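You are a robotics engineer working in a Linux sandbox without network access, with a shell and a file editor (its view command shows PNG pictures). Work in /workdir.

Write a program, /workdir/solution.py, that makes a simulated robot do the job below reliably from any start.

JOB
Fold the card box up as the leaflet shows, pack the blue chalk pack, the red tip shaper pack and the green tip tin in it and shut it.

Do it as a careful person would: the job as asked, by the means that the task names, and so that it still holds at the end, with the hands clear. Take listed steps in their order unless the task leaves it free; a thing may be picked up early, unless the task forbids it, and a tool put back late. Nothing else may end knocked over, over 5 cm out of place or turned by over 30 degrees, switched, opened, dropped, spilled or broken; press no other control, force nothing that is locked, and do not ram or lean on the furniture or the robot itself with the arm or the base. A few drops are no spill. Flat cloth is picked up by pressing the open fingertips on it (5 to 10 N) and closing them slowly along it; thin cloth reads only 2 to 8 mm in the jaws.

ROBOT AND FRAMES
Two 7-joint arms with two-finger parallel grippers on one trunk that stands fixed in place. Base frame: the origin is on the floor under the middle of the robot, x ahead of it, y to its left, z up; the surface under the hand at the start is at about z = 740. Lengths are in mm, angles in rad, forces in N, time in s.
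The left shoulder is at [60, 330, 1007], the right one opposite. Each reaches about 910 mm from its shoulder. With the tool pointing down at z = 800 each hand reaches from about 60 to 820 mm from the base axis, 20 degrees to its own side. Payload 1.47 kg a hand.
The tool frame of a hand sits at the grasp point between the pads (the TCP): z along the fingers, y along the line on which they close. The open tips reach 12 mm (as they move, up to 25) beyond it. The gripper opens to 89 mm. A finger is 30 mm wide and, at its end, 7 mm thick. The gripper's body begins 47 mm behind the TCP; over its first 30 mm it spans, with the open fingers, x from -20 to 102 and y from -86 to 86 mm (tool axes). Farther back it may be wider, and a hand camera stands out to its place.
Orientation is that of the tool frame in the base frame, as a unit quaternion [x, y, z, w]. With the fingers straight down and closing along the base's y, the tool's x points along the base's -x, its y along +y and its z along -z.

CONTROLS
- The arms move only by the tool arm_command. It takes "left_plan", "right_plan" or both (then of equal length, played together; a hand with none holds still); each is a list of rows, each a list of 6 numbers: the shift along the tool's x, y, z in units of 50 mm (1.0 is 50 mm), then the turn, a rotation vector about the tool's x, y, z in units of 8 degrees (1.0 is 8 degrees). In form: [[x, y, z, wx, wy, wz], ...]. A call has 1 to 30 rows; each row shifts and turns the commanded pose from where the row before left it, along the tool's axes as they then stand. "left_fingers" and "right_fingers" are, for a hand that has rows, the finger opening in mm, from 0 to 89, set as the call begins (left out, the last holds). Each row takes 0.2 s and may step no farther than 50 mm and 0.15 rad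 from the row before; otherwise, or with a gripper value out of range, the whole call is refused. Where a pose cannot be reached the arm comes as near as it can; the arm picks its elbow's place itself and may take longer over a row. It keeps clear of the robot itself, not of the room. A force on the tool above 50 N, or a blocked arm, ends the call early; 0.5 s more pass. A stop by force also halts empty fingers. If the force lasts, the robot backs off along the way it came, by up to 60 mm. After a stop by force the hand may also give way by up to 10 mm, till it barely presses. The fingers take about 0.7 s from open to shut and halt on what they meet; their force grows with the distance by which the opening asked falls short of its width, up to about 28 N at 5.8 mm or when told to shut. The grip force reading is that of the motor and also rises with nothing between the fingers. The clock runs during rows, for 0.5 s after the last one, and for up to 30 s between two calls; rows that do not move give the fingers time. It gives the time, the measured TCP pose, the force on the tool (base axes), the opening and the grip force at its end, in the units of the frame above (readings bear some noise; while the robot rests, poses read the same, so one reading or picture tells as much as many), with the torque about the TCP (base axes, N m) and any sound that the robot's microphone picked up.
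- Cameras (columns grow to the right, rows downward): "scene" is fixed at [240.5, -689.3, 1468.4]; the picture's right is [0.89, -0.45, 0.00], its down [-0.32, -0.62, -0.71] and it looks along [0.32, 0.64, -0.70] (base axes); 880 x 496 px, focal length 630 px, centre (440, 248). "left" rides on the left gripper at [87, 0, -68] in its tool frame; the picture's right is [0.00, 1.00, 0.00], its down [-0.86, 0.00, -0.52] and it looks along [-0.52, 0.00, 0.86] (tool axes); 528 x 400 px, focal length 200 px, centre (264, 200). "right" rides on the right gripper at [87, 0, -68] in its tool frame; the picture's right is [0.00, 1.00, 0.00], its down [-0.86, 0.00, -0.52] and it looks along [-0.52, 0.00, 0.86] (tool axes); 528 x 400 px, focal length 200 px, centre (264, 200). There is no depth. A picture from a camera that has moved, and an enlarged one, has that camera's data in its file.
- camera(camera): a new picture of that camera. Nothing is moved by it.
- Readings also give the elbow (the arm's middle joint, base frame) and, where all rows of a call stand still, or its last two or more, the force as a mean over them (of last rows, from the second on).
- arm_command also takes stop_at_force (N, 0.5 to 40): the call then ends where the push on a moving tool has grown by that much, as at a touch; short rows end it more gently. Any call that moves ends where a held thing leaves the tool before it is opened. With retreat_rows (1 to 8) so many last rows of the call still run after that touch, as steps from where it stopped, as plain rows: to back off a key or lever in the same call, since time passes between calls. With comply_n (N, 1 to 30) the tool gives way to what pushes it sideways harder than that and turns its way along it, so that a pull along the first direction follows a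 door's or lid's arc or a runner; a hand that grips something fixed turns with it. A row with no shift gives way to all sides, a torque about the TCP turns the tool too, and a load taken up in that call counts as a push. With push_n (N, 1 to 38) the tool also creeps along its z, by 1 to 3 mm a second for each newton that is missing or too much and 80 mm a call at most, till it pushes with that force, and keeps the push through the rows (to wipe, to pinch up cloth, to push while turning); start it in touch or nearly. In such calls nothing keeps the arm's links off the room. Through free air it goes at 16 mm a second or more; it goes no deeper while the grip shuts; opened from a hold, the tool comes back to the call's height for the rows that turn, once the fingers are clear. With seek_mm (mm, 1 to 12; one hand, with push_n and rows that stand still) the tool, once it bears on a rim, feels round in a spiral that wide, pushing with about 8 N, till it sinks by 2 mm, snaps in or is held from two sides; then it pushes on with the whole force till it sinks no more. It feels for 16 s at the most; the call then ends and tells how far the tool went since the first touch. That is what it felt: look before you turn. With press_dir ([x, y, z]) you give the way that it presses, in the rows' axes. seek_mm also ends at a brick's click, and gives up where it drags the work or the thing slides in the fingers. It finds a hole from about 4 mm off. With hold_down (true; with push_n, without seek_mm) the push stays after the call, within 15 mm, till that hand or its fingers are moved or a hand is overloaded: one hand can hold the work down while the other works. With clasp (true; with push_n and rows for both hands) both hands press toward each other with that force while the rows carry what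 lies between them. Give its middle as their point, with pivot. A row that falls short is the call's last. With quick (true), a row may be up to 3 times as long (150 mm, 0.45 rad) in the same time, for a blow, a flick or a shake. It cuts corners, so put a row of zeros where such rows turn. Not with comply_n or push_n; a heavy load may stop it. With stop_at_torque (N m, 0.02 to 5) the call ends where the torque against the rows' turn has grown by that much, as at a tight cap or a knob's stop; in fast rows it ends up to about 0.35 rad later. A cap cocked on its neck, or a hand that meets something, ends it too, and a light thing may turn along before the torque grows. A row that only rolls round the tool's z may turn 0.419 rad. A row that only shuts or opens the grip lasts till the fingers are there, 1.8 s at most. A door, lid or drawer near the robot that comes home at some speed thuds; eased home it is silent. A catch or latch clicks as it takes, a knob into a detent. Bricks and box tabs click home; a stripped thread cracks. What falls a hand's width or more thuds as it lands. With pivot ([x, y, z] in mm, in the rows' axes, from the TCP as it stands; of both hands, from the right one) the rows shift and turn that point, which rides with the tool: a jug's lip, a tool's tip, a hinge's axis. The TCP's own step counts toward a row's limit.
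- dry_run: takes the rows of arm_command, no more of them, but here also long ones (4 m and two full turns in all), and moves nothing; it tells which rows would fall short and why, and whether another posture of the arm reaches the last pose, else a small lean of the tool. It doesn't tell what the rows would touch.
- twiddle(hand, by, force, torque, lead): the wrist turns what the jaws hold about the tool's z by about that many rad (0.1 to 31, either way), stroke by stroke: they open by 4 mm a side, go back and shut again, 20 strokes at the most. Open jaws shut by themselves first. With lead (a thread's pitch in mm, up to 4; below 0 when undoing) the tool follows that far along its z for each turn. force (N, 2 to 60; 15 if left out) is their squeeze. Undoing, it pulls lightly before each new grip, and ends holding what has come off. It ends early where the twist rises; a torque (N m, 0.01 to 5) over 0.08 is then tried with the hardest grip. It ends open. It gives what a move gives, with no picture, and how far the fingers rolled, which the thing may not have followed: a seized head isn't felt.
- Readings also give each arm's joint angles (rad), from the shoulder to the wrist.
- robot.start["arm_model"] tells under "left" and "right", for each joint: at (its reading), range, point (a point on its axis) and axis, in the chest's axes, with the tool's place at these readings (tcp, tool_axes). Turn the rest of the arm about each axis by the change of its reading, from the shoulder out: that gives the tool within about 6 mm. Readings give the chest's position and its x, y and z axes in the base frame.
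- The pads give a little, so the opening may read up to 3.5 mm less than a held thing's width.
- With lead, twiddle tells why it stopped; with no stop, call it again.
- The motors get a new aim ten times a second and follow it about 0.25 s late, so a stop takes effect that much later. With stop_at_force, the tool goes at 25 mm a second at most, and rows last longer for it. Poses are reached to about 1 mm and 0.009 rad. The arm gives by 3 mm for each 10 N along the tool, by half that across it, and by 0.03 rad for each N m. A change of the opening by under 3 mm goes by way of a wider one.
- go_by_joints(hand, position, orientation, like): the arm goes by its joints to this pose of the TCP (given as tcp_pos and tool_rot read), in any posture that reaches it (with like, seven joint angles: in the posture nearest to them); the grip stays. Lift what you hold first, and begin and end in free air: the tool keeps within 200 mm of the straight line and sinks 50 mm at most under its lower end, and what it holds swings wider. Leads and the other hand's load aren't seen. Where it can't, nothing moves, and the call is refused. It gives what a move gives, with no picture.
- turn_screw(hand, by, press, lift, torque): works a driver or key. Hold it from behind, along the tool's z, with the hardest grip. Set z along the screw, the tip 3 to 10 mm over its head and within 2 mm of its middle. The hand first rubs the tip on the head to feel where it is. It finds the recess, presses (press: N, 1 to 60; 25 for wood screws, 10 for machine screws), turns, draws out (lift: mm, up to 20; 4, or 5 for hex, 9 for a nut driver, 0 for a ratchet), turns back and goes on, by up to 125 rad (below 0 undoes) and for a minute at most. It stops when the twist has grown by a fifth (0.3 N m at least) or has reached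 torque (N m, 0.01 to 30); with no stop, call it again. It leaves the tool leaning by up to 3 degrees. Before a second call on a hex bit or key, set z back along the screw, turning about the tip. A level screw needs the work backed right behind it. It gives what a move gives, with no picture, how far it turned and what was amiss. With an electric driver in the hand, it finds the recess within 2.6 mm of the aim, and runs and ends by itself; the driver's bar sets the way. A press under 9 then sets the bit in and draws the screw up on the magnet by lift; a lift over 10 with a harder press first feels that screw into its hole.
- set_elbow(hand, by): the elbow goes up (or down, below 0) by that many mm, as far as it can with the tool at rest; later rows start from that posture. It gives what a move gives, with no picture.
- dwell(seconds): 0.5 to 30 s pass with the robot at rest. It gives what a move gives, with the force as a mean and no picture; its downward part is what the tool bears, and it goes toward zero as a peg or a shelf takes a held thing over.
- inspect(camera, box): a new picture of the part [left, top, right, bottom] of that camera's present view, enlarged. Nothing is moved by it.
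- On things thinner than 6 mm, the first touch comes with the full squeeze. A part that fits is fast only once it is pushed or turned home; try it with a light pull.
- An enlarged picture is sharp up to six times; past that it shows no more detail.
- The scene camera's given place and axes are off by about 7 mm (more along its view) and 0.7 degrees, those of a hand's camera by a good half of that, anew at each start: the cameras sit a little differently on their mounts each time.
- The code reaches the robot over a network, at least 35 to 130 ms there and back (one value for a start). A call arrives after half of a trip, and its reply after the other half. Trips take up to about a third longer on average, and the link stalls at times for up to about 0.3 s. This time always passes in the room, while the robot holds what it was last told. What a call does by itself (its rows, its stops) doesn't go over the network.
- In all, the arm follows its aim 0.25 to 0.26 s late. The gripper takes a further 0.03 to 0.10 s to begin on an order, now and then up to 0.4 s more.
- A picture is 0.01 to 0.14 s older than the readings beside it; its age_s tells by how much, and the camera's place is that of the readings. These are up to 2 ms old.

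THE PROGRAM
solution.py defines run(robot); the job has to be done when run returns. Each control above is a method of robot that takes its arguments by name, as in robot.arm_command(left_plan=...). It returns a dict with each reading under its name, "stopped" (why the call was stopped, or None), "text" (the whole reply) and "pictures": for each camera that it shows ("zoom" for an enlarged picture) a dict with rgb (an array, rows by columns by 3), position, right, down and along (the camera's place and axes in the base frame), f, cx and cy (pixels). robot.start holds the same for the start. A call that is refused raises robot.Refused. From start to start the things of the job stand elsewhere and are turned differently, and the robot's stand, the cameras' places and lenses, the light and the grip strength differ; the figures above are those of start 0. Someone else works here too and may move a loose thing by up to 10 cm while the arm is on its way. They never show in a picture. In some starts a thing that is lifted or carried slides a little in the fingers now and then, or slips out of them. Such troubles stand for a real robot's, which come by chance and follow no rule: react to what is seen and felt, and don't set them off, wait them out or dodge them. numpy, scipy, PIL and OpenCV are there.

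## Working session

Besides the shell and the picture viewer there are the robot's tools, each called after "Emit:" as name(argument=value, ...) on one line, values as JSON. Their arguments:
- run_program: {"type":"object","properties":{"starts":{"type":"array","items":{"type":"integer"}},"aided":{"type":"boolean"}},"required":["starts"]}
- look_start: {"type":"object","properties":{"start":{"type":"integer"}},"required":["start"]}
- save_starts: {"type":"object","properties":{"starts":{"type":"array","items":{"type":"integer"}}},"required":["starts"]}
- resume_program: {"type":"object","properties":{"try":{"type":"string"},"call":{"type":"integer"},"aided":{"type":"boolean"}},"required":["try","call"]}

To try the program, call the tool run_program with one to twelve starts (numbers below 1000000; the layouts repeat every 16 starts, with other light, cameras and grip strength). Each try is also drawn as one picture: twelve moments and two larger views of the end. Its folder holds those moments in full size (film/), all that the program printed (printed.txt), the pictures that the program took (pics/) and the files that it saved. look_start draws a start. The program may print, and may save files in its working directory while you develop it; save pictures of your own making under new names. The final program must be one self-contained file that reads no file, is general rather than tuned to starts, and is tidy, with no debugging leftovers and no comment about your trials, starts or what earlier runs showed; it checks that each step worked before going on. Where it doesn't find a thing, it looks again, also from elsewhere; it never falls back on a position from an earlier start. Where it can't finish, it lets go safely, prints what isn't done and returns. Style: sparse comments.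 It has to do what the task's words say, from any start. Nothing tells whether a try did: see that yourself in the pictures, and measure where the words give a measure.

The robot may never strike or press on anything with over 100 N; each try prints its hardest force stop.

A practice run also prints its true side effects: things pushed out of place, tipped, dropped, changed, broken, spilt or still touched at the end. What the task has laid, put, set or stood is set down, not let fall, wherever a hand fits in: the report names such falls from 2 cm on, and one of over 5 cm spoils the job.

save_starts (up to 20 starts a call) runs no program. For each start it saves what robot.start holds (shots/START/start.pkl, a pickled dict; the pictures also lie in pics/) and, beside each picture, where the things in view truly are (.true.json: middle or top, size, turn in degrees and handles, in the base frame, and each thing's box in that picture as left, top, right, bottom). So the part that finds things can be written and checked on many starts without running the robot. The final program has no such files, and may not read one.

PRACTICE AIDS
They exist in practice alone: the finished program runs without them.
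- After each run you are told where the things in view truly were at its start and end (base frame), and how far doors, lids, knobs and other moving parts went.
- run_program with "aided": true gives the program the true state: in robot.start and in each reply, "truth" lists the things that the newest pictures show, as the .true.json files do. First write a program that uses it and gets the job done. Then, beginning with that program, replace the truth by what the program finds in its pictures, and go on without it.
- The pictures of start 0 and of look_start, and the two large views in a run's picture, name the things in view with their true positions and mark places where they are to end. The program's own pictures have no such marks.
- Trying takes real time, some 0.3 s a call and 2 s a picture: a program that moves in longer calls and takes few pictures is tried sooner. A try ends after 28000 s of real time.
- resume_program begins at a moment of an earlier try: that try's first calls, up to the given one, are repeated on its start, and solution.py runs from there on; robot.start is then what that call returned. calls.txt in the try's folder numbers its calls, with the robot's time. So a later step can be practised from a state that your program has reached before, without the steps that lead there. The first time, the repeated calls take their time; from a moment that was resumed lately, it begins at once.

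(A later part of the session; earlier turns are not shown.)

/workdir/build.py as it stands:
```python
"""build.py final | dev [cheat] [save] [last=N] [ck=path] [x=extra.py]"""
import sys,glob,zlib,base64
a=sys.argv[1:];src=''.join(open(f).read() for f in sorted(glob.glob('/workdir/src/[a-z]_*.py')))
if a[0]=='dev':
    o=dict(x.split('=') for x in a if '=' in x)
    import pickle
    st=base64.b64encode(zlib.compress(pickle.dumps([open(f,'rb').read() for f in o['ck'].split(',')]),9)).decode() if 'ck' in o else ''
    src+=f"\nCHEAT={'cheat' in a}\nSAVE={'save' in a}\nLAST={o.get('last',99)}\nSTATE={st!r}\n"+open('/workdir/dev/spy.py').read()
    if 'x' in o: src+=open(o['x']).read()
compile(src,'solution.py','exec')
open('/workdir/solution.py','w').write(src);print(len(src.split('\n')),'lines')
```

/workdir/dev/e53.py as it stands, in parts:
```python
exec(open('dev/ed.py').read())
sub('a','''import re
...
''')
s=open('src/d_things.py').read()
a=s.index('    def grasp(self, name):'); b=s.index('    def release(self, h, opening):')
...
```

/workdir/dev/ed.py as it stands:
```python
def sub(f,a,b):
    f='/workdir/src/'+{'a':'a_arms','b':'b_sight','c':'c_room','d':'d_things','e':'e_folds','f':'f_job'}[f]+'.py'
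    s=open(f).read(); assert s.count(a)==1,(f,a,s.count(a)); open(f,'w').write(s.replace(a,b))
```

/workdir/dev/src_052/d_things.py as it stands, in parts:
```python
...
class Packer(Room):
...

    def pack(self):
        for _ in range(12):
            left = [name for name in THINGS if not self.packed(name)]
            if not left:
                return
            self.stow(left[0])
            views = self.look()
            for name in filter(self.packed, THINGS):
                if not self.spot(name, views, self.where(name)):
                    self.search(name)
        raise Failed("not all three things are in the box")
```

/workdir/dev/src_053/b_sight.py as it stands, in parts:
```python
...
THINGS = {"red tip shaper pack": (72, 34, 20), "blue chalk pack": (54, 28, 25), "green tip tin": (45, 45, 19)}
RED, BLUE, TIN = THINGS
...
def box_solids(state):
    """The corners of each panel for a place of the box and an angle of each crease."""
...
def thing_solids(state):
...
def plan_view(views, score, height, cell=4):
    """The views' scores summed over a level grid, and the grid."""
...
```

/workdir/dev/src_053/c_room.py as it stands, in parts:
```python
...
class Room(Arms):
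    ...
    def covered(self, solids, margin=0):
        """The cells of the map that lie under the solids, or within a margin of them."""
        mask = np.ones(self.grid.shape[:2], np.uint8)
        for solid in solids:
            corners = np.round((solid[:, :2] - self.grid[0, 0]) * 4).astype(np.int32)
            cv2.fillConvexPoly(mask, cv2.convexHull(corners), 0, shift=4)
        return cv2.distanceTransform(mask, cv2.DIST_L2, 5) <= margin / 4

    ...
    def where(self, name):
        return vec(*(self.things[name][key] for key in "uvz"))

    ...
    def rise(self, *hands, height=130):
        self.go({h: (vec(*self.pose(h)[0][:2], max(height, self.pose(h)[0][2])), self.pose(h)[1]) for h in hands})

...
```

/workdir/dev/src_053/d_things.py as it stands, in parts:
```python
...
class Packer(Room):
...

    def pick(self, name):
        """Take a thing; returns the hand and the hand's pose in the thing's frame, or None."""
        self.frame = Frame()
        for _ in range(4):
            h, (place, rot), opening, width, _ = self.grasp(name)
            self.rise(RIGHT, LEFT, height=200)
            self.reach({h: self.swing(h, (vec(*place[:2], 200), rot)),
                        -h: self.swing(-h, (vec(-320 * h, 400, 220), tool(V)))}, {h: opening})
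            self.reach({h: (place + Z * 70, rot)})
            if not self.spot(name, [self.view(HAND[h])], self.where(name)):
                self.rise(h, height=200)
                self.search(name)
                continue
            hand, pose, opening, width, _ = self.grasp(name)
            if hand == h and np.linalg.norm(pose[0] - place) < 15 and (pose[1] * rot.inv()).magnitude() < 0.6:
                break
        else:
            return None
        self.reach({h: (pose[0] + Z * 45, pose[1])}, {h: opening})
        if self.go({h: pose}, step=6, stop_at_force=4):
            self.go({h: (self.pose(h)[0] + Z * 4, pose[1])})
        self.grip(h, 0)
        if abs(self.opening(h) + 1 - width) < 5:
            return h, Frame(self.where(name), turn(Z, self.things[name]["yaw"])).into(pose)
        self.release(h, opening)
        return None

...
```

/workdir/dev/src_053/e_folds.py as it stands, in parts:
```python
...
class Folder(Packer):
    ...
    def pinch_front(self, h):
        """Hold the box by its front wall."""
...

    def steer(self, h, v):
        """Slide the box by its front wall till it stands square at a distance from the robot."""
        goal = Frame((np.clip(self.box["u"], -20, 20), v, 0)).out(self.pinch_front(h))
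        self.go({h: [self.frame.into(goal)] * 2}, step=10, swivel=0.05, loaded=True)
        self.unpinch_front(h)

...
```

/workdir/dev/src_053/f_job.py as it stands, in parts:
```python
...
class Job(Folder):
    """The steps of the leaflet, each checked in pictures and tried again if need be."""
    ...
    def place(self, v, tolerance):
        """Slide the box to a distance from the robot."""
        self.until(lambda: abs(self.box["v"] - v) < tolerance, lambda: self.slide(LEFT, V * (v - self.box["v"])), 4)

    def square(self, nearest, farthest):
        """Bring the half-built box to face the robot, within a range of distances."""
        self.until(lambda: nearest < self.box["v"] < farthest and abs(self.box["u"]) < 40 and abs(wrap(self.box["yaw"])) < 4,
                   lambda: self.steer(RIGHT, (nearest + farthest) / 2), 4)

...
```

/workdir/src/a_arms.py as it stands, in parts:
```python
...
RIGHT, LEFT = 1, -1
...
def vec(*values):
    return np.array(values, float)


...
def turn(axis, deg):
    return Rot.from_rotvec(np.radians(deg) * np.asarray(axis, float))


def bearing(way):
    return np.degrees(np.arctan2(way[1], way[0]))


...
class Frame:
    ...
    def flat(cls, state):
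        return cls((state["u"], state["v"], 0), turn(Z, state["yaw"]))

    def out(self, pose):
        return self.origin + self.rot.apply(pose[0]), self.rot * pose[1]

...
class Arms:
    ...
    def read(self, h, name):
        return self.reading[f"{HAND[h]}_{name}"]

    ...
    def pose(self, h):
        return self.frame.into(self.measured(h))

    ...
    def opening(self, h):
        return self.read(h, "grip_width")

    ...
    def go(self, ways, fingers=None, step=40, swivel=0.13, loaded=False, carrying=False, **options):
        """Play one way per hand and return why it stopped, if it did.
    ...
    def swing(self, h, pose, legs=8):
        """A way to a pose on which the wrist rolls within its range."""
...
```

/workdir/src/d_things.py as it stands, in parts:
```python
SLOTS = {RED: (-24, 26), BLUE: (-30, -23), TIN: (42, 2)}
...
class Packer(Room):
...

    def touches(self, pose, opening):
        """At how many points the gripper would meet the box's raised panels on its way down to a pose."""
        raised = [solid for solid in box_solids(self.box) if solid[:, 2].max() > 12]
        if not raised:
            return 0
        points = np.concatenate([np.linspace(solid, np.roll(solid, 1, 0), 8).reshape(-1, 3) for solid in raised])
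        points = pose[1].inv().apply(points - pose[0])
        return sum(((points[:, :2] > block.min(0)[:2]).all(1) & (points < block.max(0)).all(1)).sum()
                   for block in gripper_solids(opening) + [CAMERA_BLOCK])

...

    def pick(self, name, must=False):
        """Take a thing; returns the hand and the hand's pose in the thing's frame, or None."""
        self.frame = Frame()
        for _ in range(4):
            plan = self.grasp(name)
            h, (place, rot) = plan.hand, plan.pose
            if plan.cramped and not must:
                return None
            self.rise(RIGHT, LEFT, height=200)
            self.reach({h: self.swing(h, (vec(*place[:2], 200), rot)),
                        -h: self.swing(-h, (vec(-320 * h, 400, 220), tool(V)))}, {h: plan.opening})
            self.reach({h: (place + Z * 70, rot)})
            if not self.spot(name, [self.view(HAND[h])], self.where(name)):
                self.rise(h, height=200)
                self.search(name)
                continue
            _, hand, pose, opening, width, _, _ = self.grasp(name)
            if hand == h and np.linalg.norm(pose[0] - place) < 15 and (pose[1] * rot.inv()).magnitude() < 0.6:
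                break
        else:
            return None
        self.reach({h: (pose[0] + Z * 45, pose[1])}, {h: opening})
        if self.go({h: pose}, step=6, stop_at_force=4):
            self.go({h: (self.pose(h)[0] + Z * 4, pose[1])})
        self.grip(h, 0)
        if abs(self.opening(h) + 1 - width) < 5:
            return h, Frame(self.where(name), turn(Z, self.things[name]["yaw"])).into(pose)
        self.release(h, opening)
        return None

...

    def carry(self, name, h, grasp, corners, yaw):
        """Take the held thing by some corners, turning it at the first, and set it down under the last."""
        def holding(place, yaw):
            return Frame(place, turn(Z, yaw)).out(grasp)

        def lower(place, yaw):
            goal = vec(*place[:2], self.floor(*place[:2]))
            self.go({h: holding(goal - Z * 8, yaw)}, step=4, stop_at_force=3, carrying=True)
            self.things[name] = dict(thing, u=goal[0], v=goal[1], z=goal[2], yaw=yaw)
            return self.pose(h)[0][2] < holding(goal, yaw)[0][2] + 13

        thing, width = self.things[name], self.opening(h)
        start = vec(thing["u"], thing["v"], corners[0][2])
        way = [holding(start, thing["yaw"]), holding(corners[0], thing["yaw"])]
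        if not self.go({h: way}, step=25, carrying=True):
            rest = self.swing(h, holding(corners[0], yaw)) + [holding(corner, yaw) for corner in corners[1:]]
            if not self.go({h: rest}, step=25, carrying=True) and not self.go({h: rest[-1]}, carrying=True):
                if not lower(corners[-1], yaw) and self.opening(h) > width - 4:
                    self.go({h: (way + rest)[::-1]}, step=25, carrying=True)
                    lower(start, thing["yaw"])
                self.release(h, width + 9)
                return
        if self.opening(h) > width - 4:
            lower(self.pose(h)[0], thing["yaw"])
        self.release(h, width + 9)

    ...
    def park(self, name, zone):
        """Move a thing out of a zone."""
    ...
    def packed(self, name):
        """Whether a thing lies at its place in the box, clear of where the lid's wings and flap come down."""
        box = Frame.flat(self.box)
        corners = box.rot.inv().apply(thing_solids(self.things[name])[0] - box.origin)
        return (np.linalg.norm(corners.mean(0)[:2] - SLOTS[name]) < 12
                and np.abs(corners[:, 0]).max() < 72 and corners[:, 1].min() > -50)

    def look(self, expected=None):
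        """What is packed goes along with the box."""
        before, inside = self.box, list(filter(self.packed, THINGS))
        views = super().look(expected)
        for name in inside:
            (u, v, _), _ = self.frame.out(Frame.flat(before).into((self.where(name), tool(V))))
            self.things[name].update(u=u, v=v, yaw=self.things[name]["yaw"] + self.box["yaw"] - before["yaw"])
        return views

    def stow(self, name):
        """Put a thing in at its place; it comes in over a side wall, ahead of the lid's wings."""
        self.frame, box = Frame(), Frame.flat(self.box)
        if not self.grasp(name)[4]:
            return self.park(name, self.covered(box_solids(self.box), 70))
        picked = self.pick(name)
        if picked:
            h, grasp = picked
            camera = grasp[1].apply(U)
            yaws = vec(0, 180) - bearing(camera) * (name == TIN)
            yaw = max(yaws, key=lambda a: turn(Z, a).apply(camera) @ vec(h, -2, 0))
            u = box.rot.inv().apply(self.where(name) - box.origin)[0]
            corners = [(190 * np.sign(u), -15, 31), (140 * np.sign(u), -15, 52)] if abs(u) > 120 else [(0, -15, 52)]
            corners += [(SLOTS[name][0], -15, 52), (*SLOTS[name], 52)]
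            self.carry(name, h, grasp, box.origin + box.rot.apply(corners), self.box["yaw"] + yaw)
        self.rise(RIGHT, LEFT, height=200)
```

```bash
cd /workdir; cat > dev/e54.py <<'EOF'
exec(open('dev/ed.py').read())
sub('d','''    def pick(self, name, must=False):
        """Take a thing; returns the hand and the hand's pose in the thing's frame, or None."""
        self.frame = Frame()
''','''    def pick(self, name):
        """Take a thing; returns the hand and the hand's pose in the thing's frame, or None."""
        self.frame, foreseen = Frame(), self.grasp(name).cramped
''')
sub('d','''plan.cramped and not must''','''plan.cramped and not foreseen''')
sub('d','''    def touches(self, pose, opening):
''','''    def in_box(self, places):
        """Places as seen from the box."""
        box = Frame.flat(self.box)
        return box.rot.inv().apply(places - box.origin)

    def inside(self, name):
        return (np.abs(self.in_box(self.where(name))[:2]) < (84, 64)).all()

    def touches(self, pose, opening):
''')
sub('d','''        box = Frame.flat(self.box)
        corners = box.rot.inv().apply(thing_solids(self.things[name])[0] - box.origin)
        return (np.linalg.norm(corners.mean(0)[:2] - SLOTS[name]) < 12
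                and np.abs(corners[:, 0]).max() < 72 and corners[:, 1].min() > -50)
''','''        corners = self.in_box(thing_solids(self.things[name])[0])
        return (np.linalg.norm(corners.mean(0)[:2] - SLOTS[name]) < 12
                and np.abs(corners[:, 0]).max() < 72 and corners[:, 1].min() > -50)
''')
sub('d','''list(filter(self.packed, THINGS))
        views''','''list(filter(self.inside, THINGS))
        views''')
sub('d','''"""What is packed goes along with the box."""''','''"""What lies in the box goes along with it."""''')
s=open('src/d_things.py').read()
a=s.index('    def stow(self, name):')
s=s[:a]+'''    def stow(self, name):
        """Put a thing in at its place; it comes in over a side wall, ahead of the lid's wings."""
        self.frame, box, plan = Frame(), Frame.flat(self.box), self.grasp(name)
        if plan.lean or plan.width > self.things[name]["size"][1]:
            return self.park(name, self.covered(box_solids(self.box), 90))
        picked = self.pick(name)
        if picked:
            h, grasp = picked
            camera = grasp[1].apply(U)
            yaws = vec(0, 180) - bearing(camera) * (name == TIN)
            yaw = max(yaws, key=lambda a: turn(Z, a).apply(camera) @ vec(h, -2, 0))
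            u, v, _ = self.in_box(self.where(name))
            side = np.sign(u)
            if abs(u) > 100 or v > 64:
                before, after = [(max(abs(u), 190) * side, v, 31), (190 * side, -15, 31)], [(140 * side, -15, 52)]
            else:
                before, after = [(u, v, 52), (0, -15, 52)], []
            after += [(SLOTS[name][0], -15, 52), (*SLOTS[name], 52)]
            self.carry(name, h, grasp, box.origin + box.rot.apply(before), self.box["yaw"] + yaw,
                       box.origin + box.rot.apply(after))
        self.rise(RIGHT, LEFT, height=200)
'''
open('src/d_things.py','w').write(s)
sub('d','''    def carry(self, name, h, grasp, corners, yaw):
        """Take the held thing by some corners, turning it at the first, and set it down under the last."""
''','''    def carry(self, name, h, grasp, before, yaw, after=()):
        """Take the held thing by the corners before and after a turn, and set it down under the last."""
''')
sub('d','''        start = vec(thing["u"], thing["v"], corners[0][2])
        way = [holding(start, thing["yaw"]), holding(corners[0], thing["yaw"])]
        if not self.go({h: way}, step=25, carrying=True):
            rest = self.swing(h, holding(corners[0], yaw)) + [holding(corner, yaw) for corner in corners[1:]]
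            if not self.go({h: rest}, step=25, carrying=True) and not self.go({h: rest[-1]}, carrying=True):
                if not lower(corners[-1], yaw) and self.opening(h) > width - 4:
''','''        start = vec(thing["u"], thing["v"], before[0][2])
        way = [holding(corner, thing["yaw"]) for corner in (start, *before)]
        if not self.go({h: way}, step=25, carrying=True):
            rest = self.swing(h, holding(before[-1], yaw)) + [holding(corner, yaw) for corner in after]
            if not self.go({h: rest}, step=25, carrying=True) and not self.go({h: rest[-1]}, carrying=True):
                if not lower([*before, *after][-1], yaw) and self.opening(h) > width - 4:
''')
sub('e','''    def steer(self, h, v):
        """Slide the box by its front wall till it stands square at a distance from the robot."""
        goal = Frame((np.clip(self.box["u"], -20, 20), v, 0)).out(self.pinch_front(h))
''','''    def steer(self, h, u, v):
        """Slide the box by its front wall till it stands square at a place."""
        goal = Frame((u, v, 0)).out(self.pinch_front(h))
''')
sub('f','''lambda: self.steer(RIGHT, (nearest + farthest) / 2), 4)''','''lambda: self.steer(RIGHT, np.clip(self.box["u"], -20, 20), (nearest + farthest) / 2), 4)''')
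sub('f','''    def pack(self):
''','''    def make_room(self, name):
        """Slide the box away from a thing that lies too close to it to be taken."""
        for _ in range(2):
            if self.grasp(name).cramped:
                self.steer(RIGHT, self.box["u"] + 50 * np.sign(self.box["u"] - self.where(name)[0]), self.box["v"])
                self.look()

    def pack(self):
''')
sub('f','''                self.stow(left[0])
''','''                self.make_room(left[0])
                self.stow(left[0])
''')
EOF
python3 dev/e54.py; python3 build.py dev save
cat > dev/t21.py <<'EOF'
import sys,pickle,glob,re,time
exec(''.join(open(f).read() for f in sorted(glob.glob('/workdir/src/[a-f]_*.py'))))
def load(f):
    k,n,st=pickle.load(open(f,'rb'));j=Job.__new__(Job);j.__dict__.update(st);j.grid=plan_view([],None,0)[1];j.table=j.table.astype(np.float32);j.room=j.room.astype(np.float32);j.frame=Frame();return j
def show(j,n):
    g=j.grasp(n);return f"{n[:3]}({j.in_box(j.where(n))[0]:.0f},{j.in_box(j.where(n))[1]:.0f}) h{g.hand} cam{bearing(g.pose[1].apply(U)):.0f} w{g.width}/{g.opening} l{g.lean} t{j.touches(g.pose,g.opening)}"
for d in sorted(glob.glob('runs/05[03]_*')):
    fs=glob.glob(d+('/ck_10_*.pkl' if '053' in d else '/ck_09_*.pkl'))
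    if not fs: continue
    fs.sort(key=lambda f:int(f.split('_')[-1][:-4]));j=load(fs[0]);t0=time.time()
    print(d[5:],' | '.join(show(j,n) for n in THINGS),f'{time.time()-t0:.1f}s')
j=load(fs[-1]);print('inside',' | '.join(show(j,n) for n in THINGS))
j=load(fs[0]);b=j.box
for yaw in (16,60,100):
  print('yaw',yaw)
  for v in (240,200,150,100,50,0,-50):
    o=''
    for u in (-200,-180,-160,-140,-120,-100):
        j.things[RED].update(u=b['u']+u,v=b['v']+v,yaw=yaw);g=j.grasp(RED);o+=f" w{g.width}l{g.lean:<2d}t{j.touches(g.pose,g.opening):<3d}"
    print(v,o)
EOF
python3 dev/t21.py
```

```text
1590 lines
050_start114 red(-197,77) h-1 cam98 w34/64 l0 t0 | blu(-213,-17) h-1 cam36 w28/58 l0 t0 | gre(269,44) h1 cam120 w45/75 l0 t0 0.8s
050_start116 red(-207,259) h-1 cam54 w34/64 l0 t0 | blu(-195,74) h-1 cam150 w28/58 l0 t0 | gre(238,194) h1 cam120 w45/75 l0 t0 0.7s
050_start118 red(-204,126) h-1 cam89 w34/64 l0 t0 | blu(-200,214) h-1 cam86 w28/58 l0 t0 | gre(235,80) h1 cam120 w45/75 l0 t0 0.7s
050_start119 red(-209,174) h-1 cam91 w34/64 l0 t0 | blu(-198,-71) h-1 cam93 w28/58 l0 t0 | gre(259,-35) h1 cam120 w45/75 l0 t0 0.8s
050_start120 red(-210,201) h-1 cam103 w34/64 l0 t0 | blu(-345,68) h-1 cam74 w28/58 l0 t0 | gre(-374,333) h-1 cam90 w45/57 l12 t0 0.6s
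050_start122 red(-231,15) h-1 cam36 w34/64 l0 t0 | blu(-215,109) h-1 cam21 w28/58 l0 t0 | gre(280,193) h1 cam90 w45/75 l0 t0 0.7s
053_start117 red(-217,257) h-1 cam142 w34/64 l0 t0 | blu(-205,79) h-1 cam159 w28/58 l0 t0 | gre(245,116) h1 cam120 w45/75 l0 t0 0.8s
053_start123 red(-245,176) h-1 cam70 w34/64 l0 t0 | blu(-268,57) h-1 cam120 w28/58 l0 t0 | gre(221,221) h1 cam120 w45/75 l0 t0 0.6s
053_start124 red(-206,168) h-1 cam106 w34/64 l0 t0 | blu(-229,-112) h-1 cam-6 w28/58 l0 t0 | gre(228,-40) h1 cam150 w45/75 l0 t0 0.7s
053_start126 red(-218,64) h-1 cam158 w34/64 l0 t0 | blu(-203,232) h-1 cam87 w28/58 l0 t0 | gre(253,62) h1 cam120 w45/75 l0 t0 0.8s
053_start127 red(-215,32) h-1 cam122 w34/64 l0 t0 | blu(-214,223) h-1 cam33 w28/58 l0 t0 | gre(300,193) h1 cam90 w45/75 l0 t0 0.7s
053_start128 red(-223,206) h-1 cam90 w34/64 l0 t0 | blu(-231,111) h-1 cam73 w28/58 l0 t0 | gre(293,-31) h1 cam120 w45/75 l0 t0 0.7s
inside red(-23,25) h-1 cam90 w72/84 l0 t5 | blu(-34,-24) h-1 cam90 w54/74 l0 t4 | gre(42,2) h1 cam180 w45/75 l0 t0
yaw 16
240  w34l0 t0   w34l0 t0   w34l0 t0   w34l0 t0   w34l0 t0   w34l0 t0  
200  w34l0 t0   w34l0 t0   w34l0 t0   w34l0 t0   w72l0 t0   w72l0 t25 
150  w34l0 t0   w34l0 t0   w34l0 t0   w34l0 t0   w34l0 t74  w72l0 t175
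100  w72l0 t0   w34l0 t0   w34l0 t0   w34l0 t8   w34l0 t61  w34l0 t159
50  w34l0 t0   w34l0 t0   w34l0 t0   w34l0 t0   w34l0 t18  w34l0 t43 
0  w34l0 t0   w34l0 t0   w34l0 t0   w34l0 t0   w34l0 t6   w72l0 t0  
-50  w34l0 t0   w34l0 t0   w34l0 t0   w34l0 t0   w34l0 t0   w34l0 t0  
yaw 60
240  w34l0 t0   w34l0 t0   w34l0 t0   w34l0 t0   w34l0 t0   w34l0 t0  
200  w34l0 t0   w34l0 t0   w34l0 t0   w34l0 t0   w72l0 t0   w72l0 t26 
150  w34l0 t0   w34l0 t0   w34l0 t0   w72l0 t1   w72l0 t64  w72l0 t134
100  w72l0 t0   w72l0 t0   w34l0 t0   w72l0 t9   w72l0 t96  w34l0 t231
50  w34l0 t0   w34l0 t0   w34l0 t0   w72l0 t0   w34l0 t20  w34l0 t23 
0  w34l0 t0   w34l0 t0   w34l0 t0   w72l0 t0   w72l0 t2   w34l0 t0  
-50  w34l0 t0   w34l0 t0   w34l0 t0   w72l0 t0   w72l0 t4   w72l0 t2  
yaw 100
240  w34l0 t0   w34l0 t0   w34l0 t0   w34l0 t0   w34l0 t0   w34l0 t0  
200  w34l0 t0   w34l0 t0   w34l0 t0   w34l0 t0   w34l0 t0   w34l0 t30 
150  w72l0 t0   w72l0 t0   w34l0 t0   w72l0 t0   w72l0 t72  w34l0 t202
100  w34l0 t0   w34l0 t0   w34l0 t0   w72l0 t0   w72l0 t57  w72l0 t138
50  w34l0 t0   w34l0 t0   w34l0 t0   w34l0 t0   w72l0 t15  w34l0 t36 
0  w34l0 t0   w34l0 t0   w34l0 t0   w34l0 t0   w34l0 t4   w34l0 t0  
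-50  w34l0 t0   w34l0 t0   w72l0 t0   w72l0 t0   w72l0 t0   w72l0 t0  
```

```bash
cd /workdir; ls; wc -l src/*; cat build.py; cat dev/sum.sh dev/lg.sh dev/ed.py; ls runs | tail -20
```

```text
build.py
dev
pics
runs
shots
solution.py
src
start0
view
  219 src/a_arms.py
  371 src/b_sight.py
  131 src/c_room.py
  203 src/d_things.py
  285 src/e_folds.py
  251 src/f_job.py
 1460 total
"""build.py final | dev [cheat] [save] [last=N] [ck=path] [x=extra.py]"""
import sys,glob,zlib,base64
a=sys.argv[1:];src=''.join(open(f).read() for f in sorted(glob.glob('/workdir/src/[a-z]_*.py')))
if a[0]=='dev':
    o=dict(x.split('=') for x in a if '=' in x)
    import pickle
    st=base64.b64encode(zlib.compress(pickle.dumps([open(f,'rb').read() for f in o['ck'].split(',')]),9)).decode() if 'ck' in o else ''
    src+=f"\nCHEAT={'cheat' in a}\nSAVE={'save' in a}\nLAST={o.get('last',99)}\nSTATE={st!r}\n"+open('/workdir/dev/spy.py').read()
    if 'x' in o: src+=open(o['x']).read()
compile(src,'solution.py','exec')
open('/workdir/solution.py','w').write(src);print(len(src.split('\n')),'lines')
#!/bin/bash
# sum.sh RUN : one line per try: calls per step, hard stops
for d in /workdir/runs/$1_start*; do echo -n "$(basename $d): "; awk '/^STEP/{if(s!="")printf "%s:%d ",s,n; s=$2;n=0} /^LOOK/{n++} END{printf "%s:%d",s,n}' $d/log.txt; echo -n " | hard: "; grep "passed its limit\|REFUSED\|block" $d/log.txt | awk '{printf "%s/%s ",$1,$3}' | sed 's/<[a-z_]*://g'; echo; done
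#!/bin/bash
# lg.sh run_start from to [width]
sed -n "/STEP $2 /,/STEP $3 /p" /workdir/runs/$1/log.txt | grep -v "home<\|look<\|rise<\|ease<\|hold<.*F([-0-9]*,[-0-9]*,-\?[0-2]) " | sed -E 's/<[a-z_]+:/:/; s/ STOP row [0-9]+ \((left|right) hand\):/ STOP/; s/^([0-9]+) [0-9]+s/\1/' | cut -c1-${4:-120}
def sub(f,a,b):
    f='/workdir/src/'+{'a':'a_arms','b':'b_sight','c':'c_room','d':'d_things','e':'e_folds','f':'f_job'}[f]+'.py'
    s=open(f).read(); assert s.count(a)==1,(f,a,s.count(a)); open(f,'w').write(s.replace(a,b))
050_start114
050_start116
050_start118
050_start119
050_start120
050_start121
050_start122
052_start112
052_start113
052_start115
052_start121
052_start202
052_start204
052_start205
053_start117
053_start123
053_start124
053_start126
053_start127
053_start128
```

```bash
cd /workdir; cat src/f_job.py
```

```text
DRAG_SPOTS = [vec(u * h, v, 3) for u, v in ((108, -88), (108, 86), (99, 184)) for h in HAND]


class Job(Folder):
    """The steps of the leaflet, each checked in pictures and tried again if need be."""

    def until(self, done, work, tries=3, **expected):
        expected = {name.replace("_", " "): angle for name, angle in expected.items()}
        trouble = "it did not stay as it should"
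        for _ in range(tries):
            if done():
                return
            try:
                work()
            except Failed as error:
                trouble = error
                self.withdraw()
            self.look(expected)
        if not done():
            raise Failed(trouble)

    def withdraw(self):
        """Let go of whatever the hands have and take them up."""
        for h in sorted(HAND, key=lambda h: -self.pose(h)[0][2]):
            self.aim[h] = self.measured(h)
            if self.opening(h) > 1.5:
                self.grip(h, min(self.opening(h) + 25, 88))
            place, rot = self.pose(h)
            self.go({h: (place - rot.apply(Z) * 50, rot)}, step=15)
            self.rise(h, height=200)

    def course(self, middle):
        """The blank's states on its way to the table's edge, where its front overhangs."""
        start, roll = Frame.flat(self.box).out((MIDDLE, tool(V)))[0], -wrap(self.box["yaw"])
        shift = vec(middle, self.edge + 27, 0) + MIDDLE - start
        states = []
        for k in np.linspace(0, 1, int(np.linalg.norm(shift) / 12 + abs(roll) / 5) + 2):
            u, v, _ = start + shift * k - turn(Z, roll * (k - 1)).apply(MIDDLE)
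            states.append(dict(self.box, u=u, v=v, yaw=roll * (k - 1)))
        return states

    def workspace(self, middle):
        """The part of the table that the blank and the hands will pass over."""
        strip = prism(mirrored([(170, 0), (170, 420)]), 0, 0) + vec(middle, self.edge, 0)
        return self.covered([strip] + [solid for state in self.course(middle) for solid in box_solids(state)], 14)

    def drag(self, middle):
        """Pull the blank along its course, as far as two fingertips on it can go."""
        def ways(spots):
            way = {RIGHT: [], LEFT: []}
            for state in self.course(middle):
                poses = [at(Frame.flat(state).out((spot, tool(V)))[0], tool(V)) for spot in spots]
                if poses[0][0][0] - poses[1][0][0] < 150 or not all(
                        self.table[self.cell(pose[0])] > 16 and self.reaches(h, pose) for h, pose in zip(HAND, poses)):
                    break
                for h, pose in zip(HAND, poses):
                    way[h].append(pose)
            return way

        self.frame = Frame()
        way = max((ways((a, b)) for a in DRAG_SPOTS for b in DRAG_SPOTS),
                  key=lambda way: len(way[LEFT]) - sum(np.linalg.norm(way[h][0][0] - (120 * h, 470, 0))
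                                                       for h in HAND if way[h]) / 1000)
        if len(way[LEFT]) < 2:
            raise Failed("the blank is out of reach")
        self.reach({h: self.swing(h, (way[h][0][0] + Z * 110, tool(V))) for h in HAND}, {RIGHT: 0, LEFT: 0})
        self.reach({h: (way[h][0][0] + Z * 4, tool(V)) for h in HAND})
        self.push({h: [self.pose(h)] * 10 for h in HAND}, 14)
        for h in HAND:
            places = [vec(*place[:2], self.pose(h)[0][2]) for place, _ in way[h]]
            last = places[-1] - places[-2]
            way[h] = [(place, tool(V)) for place in places[1:] + [places[-1] + 6 * last / np.linalg.norm(last)]]
        self.push(way, 14, step=11)
        self.rise(RIGHT, LEFT, height=110)

    def lay_out(self):
        def trouble(middle):
            zone = self.workspace(middle)
            moves = [1 + self.berth(name, self.grasp(name)[0], zone)[0] / 500
                     for name in THINGS if (self.footprint(name) & zone).any()]
            return sum(moves) + abs(middle) / 100 + (zone & (self.room < 4)).sum() / 50

        def work():
            if not self.clear(self.workspace(middle)):
                self.drag(middle)

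        middle = min(range(-40, 41, 20), key=trouble)
        self.until(lambda: abs(self.box["u"] - middle) < 15 and abs(self.box["v"] - self.edge - 27) < 7
                   and abs(wrap(self.box["yaw"])) < 3.5, work, 12)

    def place(self, v, tolerance):
        """Slide the box to a distance from the robot."""
        self.until(lambda: abs(self.box["v"] - v) < tolerance, lambda: self.slide(LEFT, V * (v - self.box["v"])), 4)

    def square(self, nearest, farthest):
        """Bring the half-built box to face the robot, within a range of distances."""
        self.until(lambda: nearest < self.box["v"] < farthest and abs(self.box["u"]) < 40 and abs(wrap(self.box["yaw"])) < 4,
                   lambda: self.steer(RIGHT, np.clip(self.box["u"], -20, 20), (nearest + farthest) / 2), 4)

    def raise_sides(self):
        def work():
            self.hold(-h)
            if self.box[side] < 40:
                rim = self.frame.into((vec(self.box["u"] + 130 * h, self.edge, 0), tool(V)))[0][1]
                self.scoop(h, vec(86.5 * h, rim - 22, 1.5), U * h, 43.2, V, 120)
            self.crease(h)
            self.home(h)
            self.unhold(-h)

        for h, name in HAND.items():
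            side = name + " side"
            self.until(lambda: self.box[side] > 72, work, **{side: 83, name + " front ear": -45, name + " back ear": -45})

    def fold_front_ears(self):
        def work():
            self.hold(-h)
            if self.sweep(h, -1):
                self.nudge(h, 120, 98.5)
            else:
                self.nudge(h, 58, 82)
            self.home(h)
            self.unhold(-h)

        for h, name in HAND.items():
            ear = name + " front ear"
            self.until(lambda: self.box[ear] > 65, work, **{ear: 86, name + " side": 92})

    def raise_front(self):
        def work():
            self.hold(LEFT)
            self.scoop(RIGHT, vec(0, -66.5, 1.5), -V, 89.5, U, 88, 3)
            self.home(RIGHT)
            self.unhold(LEFT)

        self.place(self.edge + 122, 9)
        self.until(lambda: self.box["front"] > 28, work, front=43)

    def lock_front(self):
        def work():
            self.hold(LEFT)
            self.roll(RIGHT)
            self.squeeze(RIGHT)
            for u in (0, 45, -45):
                self.snap(RIGHT, u)
                if self.clicks > 1:
                    break
            self.home(RIGHT)
            self.unhold(LEFT)

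        self.clicks = 0
        self.place(max(self.edge + 88, 460), 12)
        self.until(lambda: self.box["front"] > 80, work, front=89, top=84, inner=95)
        self.box.update(top=84, inner=95)

    def fold_back_ears(self):
        def work():
            self.pinch_front(-h)
            self.sweep(h, 1)
            self.home(h)
            self.unpinch_front(-h)

        for h, name in HAND.items():
            ear = name + " back ear"
            self.until(lambda: self.box[ear] > 65, work, **{ear: 88})

    def raise_back(self):
        self.until(lambda: self.box["back"] + self.box["lid"] > 50, lambda: self.lift_lid(LEFT), back=46, lid=19)

    def fold_lid_edges(self):
        def work():
            self.square(432, 466)
            self.pinch_lid(-h)
            self.curl(h)
            self.leave_lid(-h, 70, (0, 0, 0), (34, 0, 46), (110, 0, 50))
            if h == LEFT and self.box["flap"] < 38:
                self.bend_flap(-h)
            self.leave_lid(h, 85, (0, -6, 0), (90, -6, 30))

        h = RIGHT
        self.until(lambda: self.box["right wing"] > 88, work, right_wing=102)
        h = LEFT
        self.until(lambda: self.box["left wing"] > 88 and self.box["flap"] >= 38, work, left_wing=102, flap=59)

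    def square_wings(self):
        def work():
            self.pinch_front(-h)
            self.trim(h)
            self.home(h)
            self.unpinch_front(-h)

        self.box.update({"right wing": 103, "left wing": 103})
        for h, name in HAND.items():
            self.until(lambda: self.box[name + " wing"] < 100, work)

    def settle(self):
        """Have the box stand square and wholly on the table."""
        nearest = max(self.edge + 70, 432)
        self.square(nearest, max(nearest + 20, 480))

    def make_room(self, name):
        """Slide the box away from a thing that lies too close to it to be taken."""
        for _ in range(2):
            if self.grasp(name).cramped:
                self.steer(RIGHT, self.box["u"] + 50 * np.sign(self.box["u"] - self.where(name)[0]), self.box["v"])
                self.look()

    def pack(self):
        for _ in range(14):
            self.settle()
            left = [name for name in THINGS if not self.packed(name)]
            if not left:
                return
            try:
                self.make_room(left[0])
                self.stow(left[0])
            except Failed:
                self.withdraw()
            views = self.look()
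            for name in filter(self.packed, THINGS):
                if not self.spot(name, views, self.where(name)):
                    self.search(name)
        raise Failed("not all three things are in the box")

    def shut(self):
        def work():
            self.settle()
            self.tuck(LEFT)

        self.until(lambda: self.box["back"] + self.box["lid"] > 173, work, 4, back=88, lid=92, flap=86)


STEPS = [("find the blank and the things", Job.survey), ("lay the blank out", Job.lay_out),
         ("raise the sides", Job.raise_sides), ("fold the front ears in", Job.fold_front_ears),
         ("raise the front wall", Job.raise_front), ("lock the front wall", Job.lock_front),
         ("fold the back ears in", Job.fold_back_ears), ("raise the back wall", Job.raise_back),
         ("fold the lid's wings and flap", Job.fold_lid_edges), ("square the wings", Job.square_wings),
         ("pack the things", Job.pack), ("shut the lid", Job.shut)]


def run(robot):
    job = Job(robot)
    for k, (what, step) in enumerate(STEPS):
        try:
            step(job)
        except (Failed, robot.Refused) as error:
            job.withdraw()
            print(f"Could not {what}: {error}. Not done: {'; '.join(what for what, _ in STEPS[k:])}.")
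            return
    print("The box is folded, packed and shut.")
```

```bash
cd /workdir; cat src/a_arms.py src/c_room.py
```

```text
"""Fold the card box as its leaflet shows, pack the three things and shut the lid.

Places are (u, v, z) in mm: u to the right, v ahead, z above the table. Folding moves are written in the
box's own frame: its origin under the middle of the base, v toward the lid. Angles are in degrees.
"""
import re
from collections import namedtuple

import cv2
import numpy as np
from scipy.optimize import least_squares
from scipy.spatial.transform import Rotation as Rot

RIGHT, LEFT = 1, -1
HAND = {RIGHT: "right", LEFT: "left"}
U, V, Z = np.eye(3)
TO_BASE = Rot.from_euler("z", -90, degrees=True)
TABLE_TOP = np.array([0.0, 0.0, 740.0])
EASY_JOINTS = [0.3, 0.0, 0.0, 2.25, 0.0, 0.92, 0.3]
ARM_REACH, WRIST = 700, 267
SHORT = "out of reach"


class Failed(Exception):
    """A step could not be done."""


def vec(*values):
    return np.array(values, float)


def sin(deg):
    return np.sin(np.radians(deg))


def cos(deg):
    return np.cos(np.radians(deg))


def wrap(deg, period=360):
    return (deg + period / 2) % period - period / 2


def turn(axis, deg):
    return Rot.from_rotvec(np.radians(deg) * np.asarray(axis, float))


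def bearing(way):
    return np.degrees(np.arctan2(way[1], way[0]))


def shoulder(h):
    return vec(330 * h, 60, 267)


def tool(camera, lean=None, deg=0):
    """Fingers down with the camera on the given side, then the wrist leaned over toward `lean`."""
    rot = Rot.from_matrix(np.stack([camera, np.cross(-Z, camera), -Z], 1))
    if lean is None:
        return rot
    axis = np.cross(Z, lean)
    return turn(axis / np.linalg.norm(axis), deg) * rot


def tip(opening=0):
    """The middle between the fingertips, in tool axes."""
    return vec(0, 0, np.sqrt(55 ** 2 - (opening / 2 - 9) ** 2) - 30.04)


def pad(rot, side, opening):
    """The end of the pad of the finger that is on the given side."""
    return tip(opening) + V * np.sign(rot.apply(V) @ side) * opening / 2


def at(place, rot, point=None):
    """The tool pose that puts a point of the tool (the shut tips if none is given) at a place."""
    return np.asarray(place, float) - rot.apply(tip() if point is None else point), rot


class Frame:
    def __init__(self, origin=(0, 0, 0), rot=Rot.identity()):
        self.origin, self.rot = np.asarray(origin, float), rot

    @classmethod
    def flat(cls, state):
        return cls((state["u"], state["v"], 0), turn(Z, state["yaw"]))

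    def out(self, pose):
        return self.origin + self.rot.apply(pose[0]), self.rot * pose[1]

    def into(self, pose):
        return self.rot.inv().apply(pose[0] - self.origin), self.rot.inv() * pose[1]


BASE = Frame(TABLE_TOP, TO_BASE)


class Arms:
    """Moves the hands along ways that are given in the present frame."""

    def __init__(self, robot):
        self.robot = robot
        self.reading = robot.start
        self.frame = Frame()
        self.aim = {h: self.measured(h) for h in HAND}
        self.clicks = 0

    def read(self, h, name):
        return self.reading[f"{HAND[h]}_{name}"]

    def measured(self, h):
        return BASE.into((np.array(self.read(h, "tcp_pos")), Rot.from_quat(self.read(h, "tool_rot"))))

    def pose(self, h):
        return self.frame.into(self.measured(h))

    def force(self, h):
        return (TO_BASE * self.frame.rot).inv().apply(self.read(h, "ft_force"))

    def opening(self, h):
        return self.read(h, "grip_width")

    def wait(self, seconds):
        self.reading = self.robot.dwell(seconds=seconds)

    def rows(self, start, poses):
        rows = []
        for pose in poses:
            shift, rot = Frame(*start).into(pose)
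            rows.append([float(x) for x in (*shift / 50, *rot.as_rotvec(degrees=True) / 8)])
            start = pose
        return rows

    def track(self, ways, starts, step, swivel):
        """Cut the ways into rows that the hands play together."""
        legs = max(map(len, ways.values()))
        ways = {h: [starts[h]] + way + way[-1:] * (legs - len(way)) for h, way in ways.items()}
        track = {h: way[:1] for h, way in ways.items()}
        for leg in range(legs):
            moves = {h: Frame(*way[leg]).into(way[leg + 1]) for h, way in ways.items()}
            n = int(max(max(np.linalg.norm(p) / step, r.magnitude() / swivel) for p, r in moves.values()) + 0.999) or 1
            for h, (shift, rot) in moves.items():
                start, roll = Frame(*ways[h][leg]), rot.as_rotvec()
                track[h] += [start.out((shift * k / n, Rot.from_rotvec(roll * k / n))) for k in range(1, n + 1)]
        return track

    def go(self, ways, fingers=None, step=40, swivel=0.13, loaded=False, carrying=False, **options):
        """Play one way per hand and return why it stopped, if it did.

        A loaded move goes on from the commanded pose, so that the arm's give doesn't pile up as force.
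        """
        ways = {h: [self.frame.out(p) for p in (way if isinstance(way, list) else [way])] for h, way in ways.items()}
        track = self.track(ways, {h: self.aim[h] if loaded else self.measured(h) for h in ways}, step, swivel)
        grips = {f"{HAND[h]}_fingers": float(w) for h, w in (fingers or {}).items()}
        while len(next(iter(track.values()))) > 1:
            plans = {f"{HAND[h]}_plan": self.rows(poses[0], poses[1:31]) for h, poses in track.items()}
            self.reading = self.robot.arm_command(**plans, **grips, **options)
            self.clicks += "".join(re.findall(r"heard: .*", self.reading["text"])).count("click")
            stopped = self.reading["stopped"] or (SHORT if SHORT in self.reading["text"] else None)
            if not stopped:
                track = {h: poses[min(30, len(poses) - 1):] for h, poses in track.items()}
                continue
            self.aim = {h: self.measured(h) for h in HAND}
            if carrying or "held thing left" not in stopped:
                return stopped
            row = max(int(re.search(r"row (\d+)", stopped).group(1)), 1)
            track = self.track({h: poses[row:] or poses[-1:] for h, poses in track.items()}, self.aim, step, swivel)
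        for h in ways:
            self.aim[h] = self.measured(h) if "push_n" in options else track[h][-1]
        return None

    def reach(self, ways, fingers=None, **options):
        """A move through free air, which has to arrive."""
        def within(distance, angle):
            misses = [Frame(*goal).into(self.pose(h)) for h, goal in goals.items()]
            return all(np.linalg.norm(shift) < distance and rot.magnitude() < angle for shift, rot in misses)

        goals = {h: way[-1] if isinstance(way, list) else way for h, way in ways.items()}
        for _ in range(3):
            if self.go(ways, fingers, **options) not in (None, SHORT) or within(2.5, 0.06):
                break
            ways = goals if within(20, 0.3) else {h: self.swing(h, goal) for h, goal in goals.items()}
        if not within(8, 0.3):
            raise Failed("a hand could not get to its place")

    def grip(self, h, opening):
        self.go({h: [self.frame.into(self.aim[h])] * 4}, {h: opening}, loaded=True)

    def push(self, ways, newtons, along=-Z, **options):
        h = next(iter(ways))
        direction = [float(x) for x in self.pose(h)[1].inv().apply(along)]
        return self.go(ways, push_n=newtons, press_dir=direction, **options)

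    def swing(self, h, pose, legs=8):
        """A way to a pose on which the wrist rolls within its range."""
        def heading(pose, twist):
            place, rot = self.frame.out(pose)
            usual = bearing(place - shoulder(h)) - h * np.degrees(twist)
            return usual + wrap(bearing(rot.apply(U)) - usual)

        (p0, r0), (p1, r1) = self.pose(h), pose
        roll = heading(pose, 0) - heading((p0, r0), self.read(h, "joint angles")[6])
        rest = ((turn(Z, roll) * r0).inv() * r1).as_rotvec()
        return [(p0 + (p1 - p0) * k, turn(Z, roll * k) * r0 * Rot.from_rotvec(rest * k))
                for k in np.linspace(0, 1, legs + 1)[1:]]

    def ease(self, h):
        """Unwind the arm's joints without moving the hand."""
        if np.abs(np.subtract(self.read(h, "joint angles"), EASY_JOINTS))[[0, 2, 4]].max() > 0.6:
            try:
                self.reading = self.robot.go_by_joints(hand=HAND[h], position=self.read(h, "tcp_pos"),
                                                       orientation=self.read(h, "tool_rot"), like=EASY_JOINTS)
            except self.robot.Refused:
                return
            self.aim[h] = self.measured(h)

    def reaches(self, h, pose):
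        place, rot = self.frame.out(pose)
        return np.linalg.norm(place - rot.apply(Z) * WRIST - shoulder(h)) < ARM_REACH


VIEWPOINTS = [(190, 55, 210), (130, 120, 280), (250, 10, 250)]


class Room(Arms):
    """Looks at the table and keeps track of what lies on it."""

    def __init__(self, robot):
        super().__init__(robot)
        self.fix = {name: np.zeros(6) for name in ("scene", *HAND.values())}
        self.cast = {}
        self.box = self.edge = self.grid = self.table = self.room = None
        self.things = {}

    def seen(self, name, picture):
        hand = next(((self.measured(h), self.opening(h)) for h in HAND if HAND[h] == name), None)
        return View(name, picture, self.fix[name], self.cast.get(name), hand)

    def view(self, name):
        reply = self.robot.camera(camera=name)
        return self.seen(name, reply["pictures"][name])

    def views_from(self, places, cameras):
        """Pictures from both hands, with the wrists rolled as given."""
        self.frame = Frame()
        self.reach({h: self.swing(h, (places[h], tool(cameras[h]))) for h in HAND}, {RIGHT: 0, LEFT: 0})
        for h in HAND:
            self.ease(h)
        self.wait(0.5)
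        return [self.view(name) for name in HAND.values()]

    def survey(self):
        """Find the blank, calibrate the hands' cameras on it, and map the table."""
        first = [self.seen(name, picture) for name, picture in self.robot.start["pictures"].items()]
        box = find_blank(first)
        for ahead in (450, 620):
            box = box or find_blank(self.views_from({h: vec(150 * h, ahead, 230) for h in HAND}, {RIGHT: -V, LEFT: -V}))
        if box is None:
            raise Failed("the blank was not found")
        u, v, _ = Frame.flat(box).out((MIDDLE, tool(V)))[0]
        middle, views = vec(np.clip(u, -80, 80), np.clip(v, 440, 630), 215), []
        for apart, ahead, cameras in ((100, 0, (-V, -V)), (95, 0, (U, -U)), (100, 10, (V, V))):
            views += self.views_from({h: middle + vec(apart * h, ahead, 0) for h in HAND}, dict(zip(HAND, cameras)))
        self.cast = {name: np.median([view.cast for view in views if view.name == name], 0) for name in HAND.values()}
        self.box, share = fit_rim(views, find_blank(views) or box, dict(u=50, v=50, yaw=20), (10, 5, 2.5), True)
        self.edge = find_edge(views)
        if share < 0.6 or self.edge is None:
            raise Failed("the blank and the table's edge were not made out")
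        self.map_table(views + first)

    def map_table(self, views):
        """Find the things. `table` holds how far each cell lies from the table's rim, `room` how far from all else."""
        green, self.grid = plan_view(views, lambda view: view.table, 0)
        free = cv2.morphologyEx(np.uint8((green > 0.9) & (self.grid[..., 1] > self.edge)), cv2.MORPH_OPEN, np.ones((4, 4)))
        _, labels, stats, _ = cv2.connectedComponentsWithStats(free)
        free = np.uint8(np.isin(labels, 1 + np.flatnonzero(stats[1:, cv2.CC_STAT_AREA] > 600)))
        top = cv2.fillConvexPoly(np.zeros_like(free), cv2.convexHull(cv2.findNonZero(free)), 1)
        self.table = cv2.distanceTransform(top, cv2.DIST_L2, 5) * 4
        for name in THINGS:
            self.search(name, [view for view in views if view.name != "scene"])
        ours = self.covered(box_solids(self.box) + [thing_solids(thing)[0] for thing in self.things.values()], 18)
        taken = np.uint8((self.table > 12) & (free == 0) & ~ours)
        self.room = cv2.distanceTransform(1 - cv2.morphologyEx(taken, cv2.MORPH_OPEN, np.ones((4, 4))), cv2.DIST_L2, 5) * 4

    def cell(self, place):
        index = np.round((np.asarray(place)[..., :2] - self.grid[0, 0]) / 4).astype(int)
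        return tuple(np.clip(index[..., 1 - k], 0, self.grid.shape[k] - 1) for k in (0, 1))

    def covered(self, solids, margin=0):
        """The cells of the map that lie under the solids, or within a margin of them."""
        mask = np.ones(self.grid.shape[:2], np.uint8)
        for solid in solids:
            corners = np.round((solid[:, :2] - self.grid[0, 0]) * 4).astype(np.int32)
            cv2.fillConvexPoly(mask, cv2.convexHull(corners), 0, shift=4)
        return cv2.distanceTransform(mask, cv2.DIST_L2, 5) <= margin / 4

    def floor(self, u, v):
        lying = [solid for solid in box_solids(self.box) if solid[:, 2].max() < 8]
        return 3.0 * self.covered(lying)[self.cell((u, v))]

    def spot(self, name, views, near=None):
        """Find a thing in the pictures, near a place or anywhere on the table, and note where it is."""
        def allowed(grid):
            return (self.table[self.cell(grid)] > 12) & (np.linalg.norm(grid - middle, axis=-1) < half)

        thing, middle = None, vec(0, 560) if near is None else vec(*near[:2])
        for half in (480,) if near is None else (24, 150):
            if name == TIN:
                thing = thing or find_tin(views, middle, half, allowed, self.floor)
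            elif half > 30:
                thing = find_pack(views, name, allowed, self.floor)
        if thing:
            self.things[name] = thing
        return thing

    def where(self, name):
        return vec(*(self.things[name][key] for key in "uvz"))

    def search(self, name, views=None):
        """Find a thing anywhere on the table, looking from ever other places."""
        if views and self.spot(name, views):
            return
        for apart, ahead, camera in ((130, 0, V), (280, 60, V), (200, 120, -V), (110, 160, V), (240, 60, -U)):
            places = {h: vec(apart * h, min(self.edge + 90 + ahead, 620), 230) for h in HAND}
            if self.spot(name, self.views_from(places, {h: camera * (h, 1, 1) for h in HAND})):
                return
        raise Failed(f"the {name} was not found")

    def rise(self, *hands, height=130):
        self.go({h: (vec(*self.pose(h)[0][:2], max(height, self.pose(h)[0][2])), self.pose(h)[1]) for h in hands})

    def home(self, *hands, place=VIEWPOINTS[0]):
        """Take the hands up beside the box, from where their cameras see it."""
        self.frame = Frame((np.clip(self.box["u"], -60, 60), np.clip(self.box["v"], 370, 520), 0))
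        self.reach({h: self.swing(h, (vec(h, 1, 1) * place, tool(V))) for h in hands}, {h: 0 for h in hands})
        for h in hands:
            self.ease(h)
        self.frame = Frame.flat(self.box)

    def look(self, expected=None):
        """Measure where the box stands and how its creases are bent."""
        for place in VIEWPOINTS:
            self.home(RIGHT, LEFT, place=place)
            self.wait(0.5)
            views = [self.view(name) for name in HAND.values()]
            state, share = measure(views, self.box, expected or {})
            if share > 0.5:
                self.box, self.frame = state, Frame.flat(state)
                return views
        raise Failed("the box was not made out")
```

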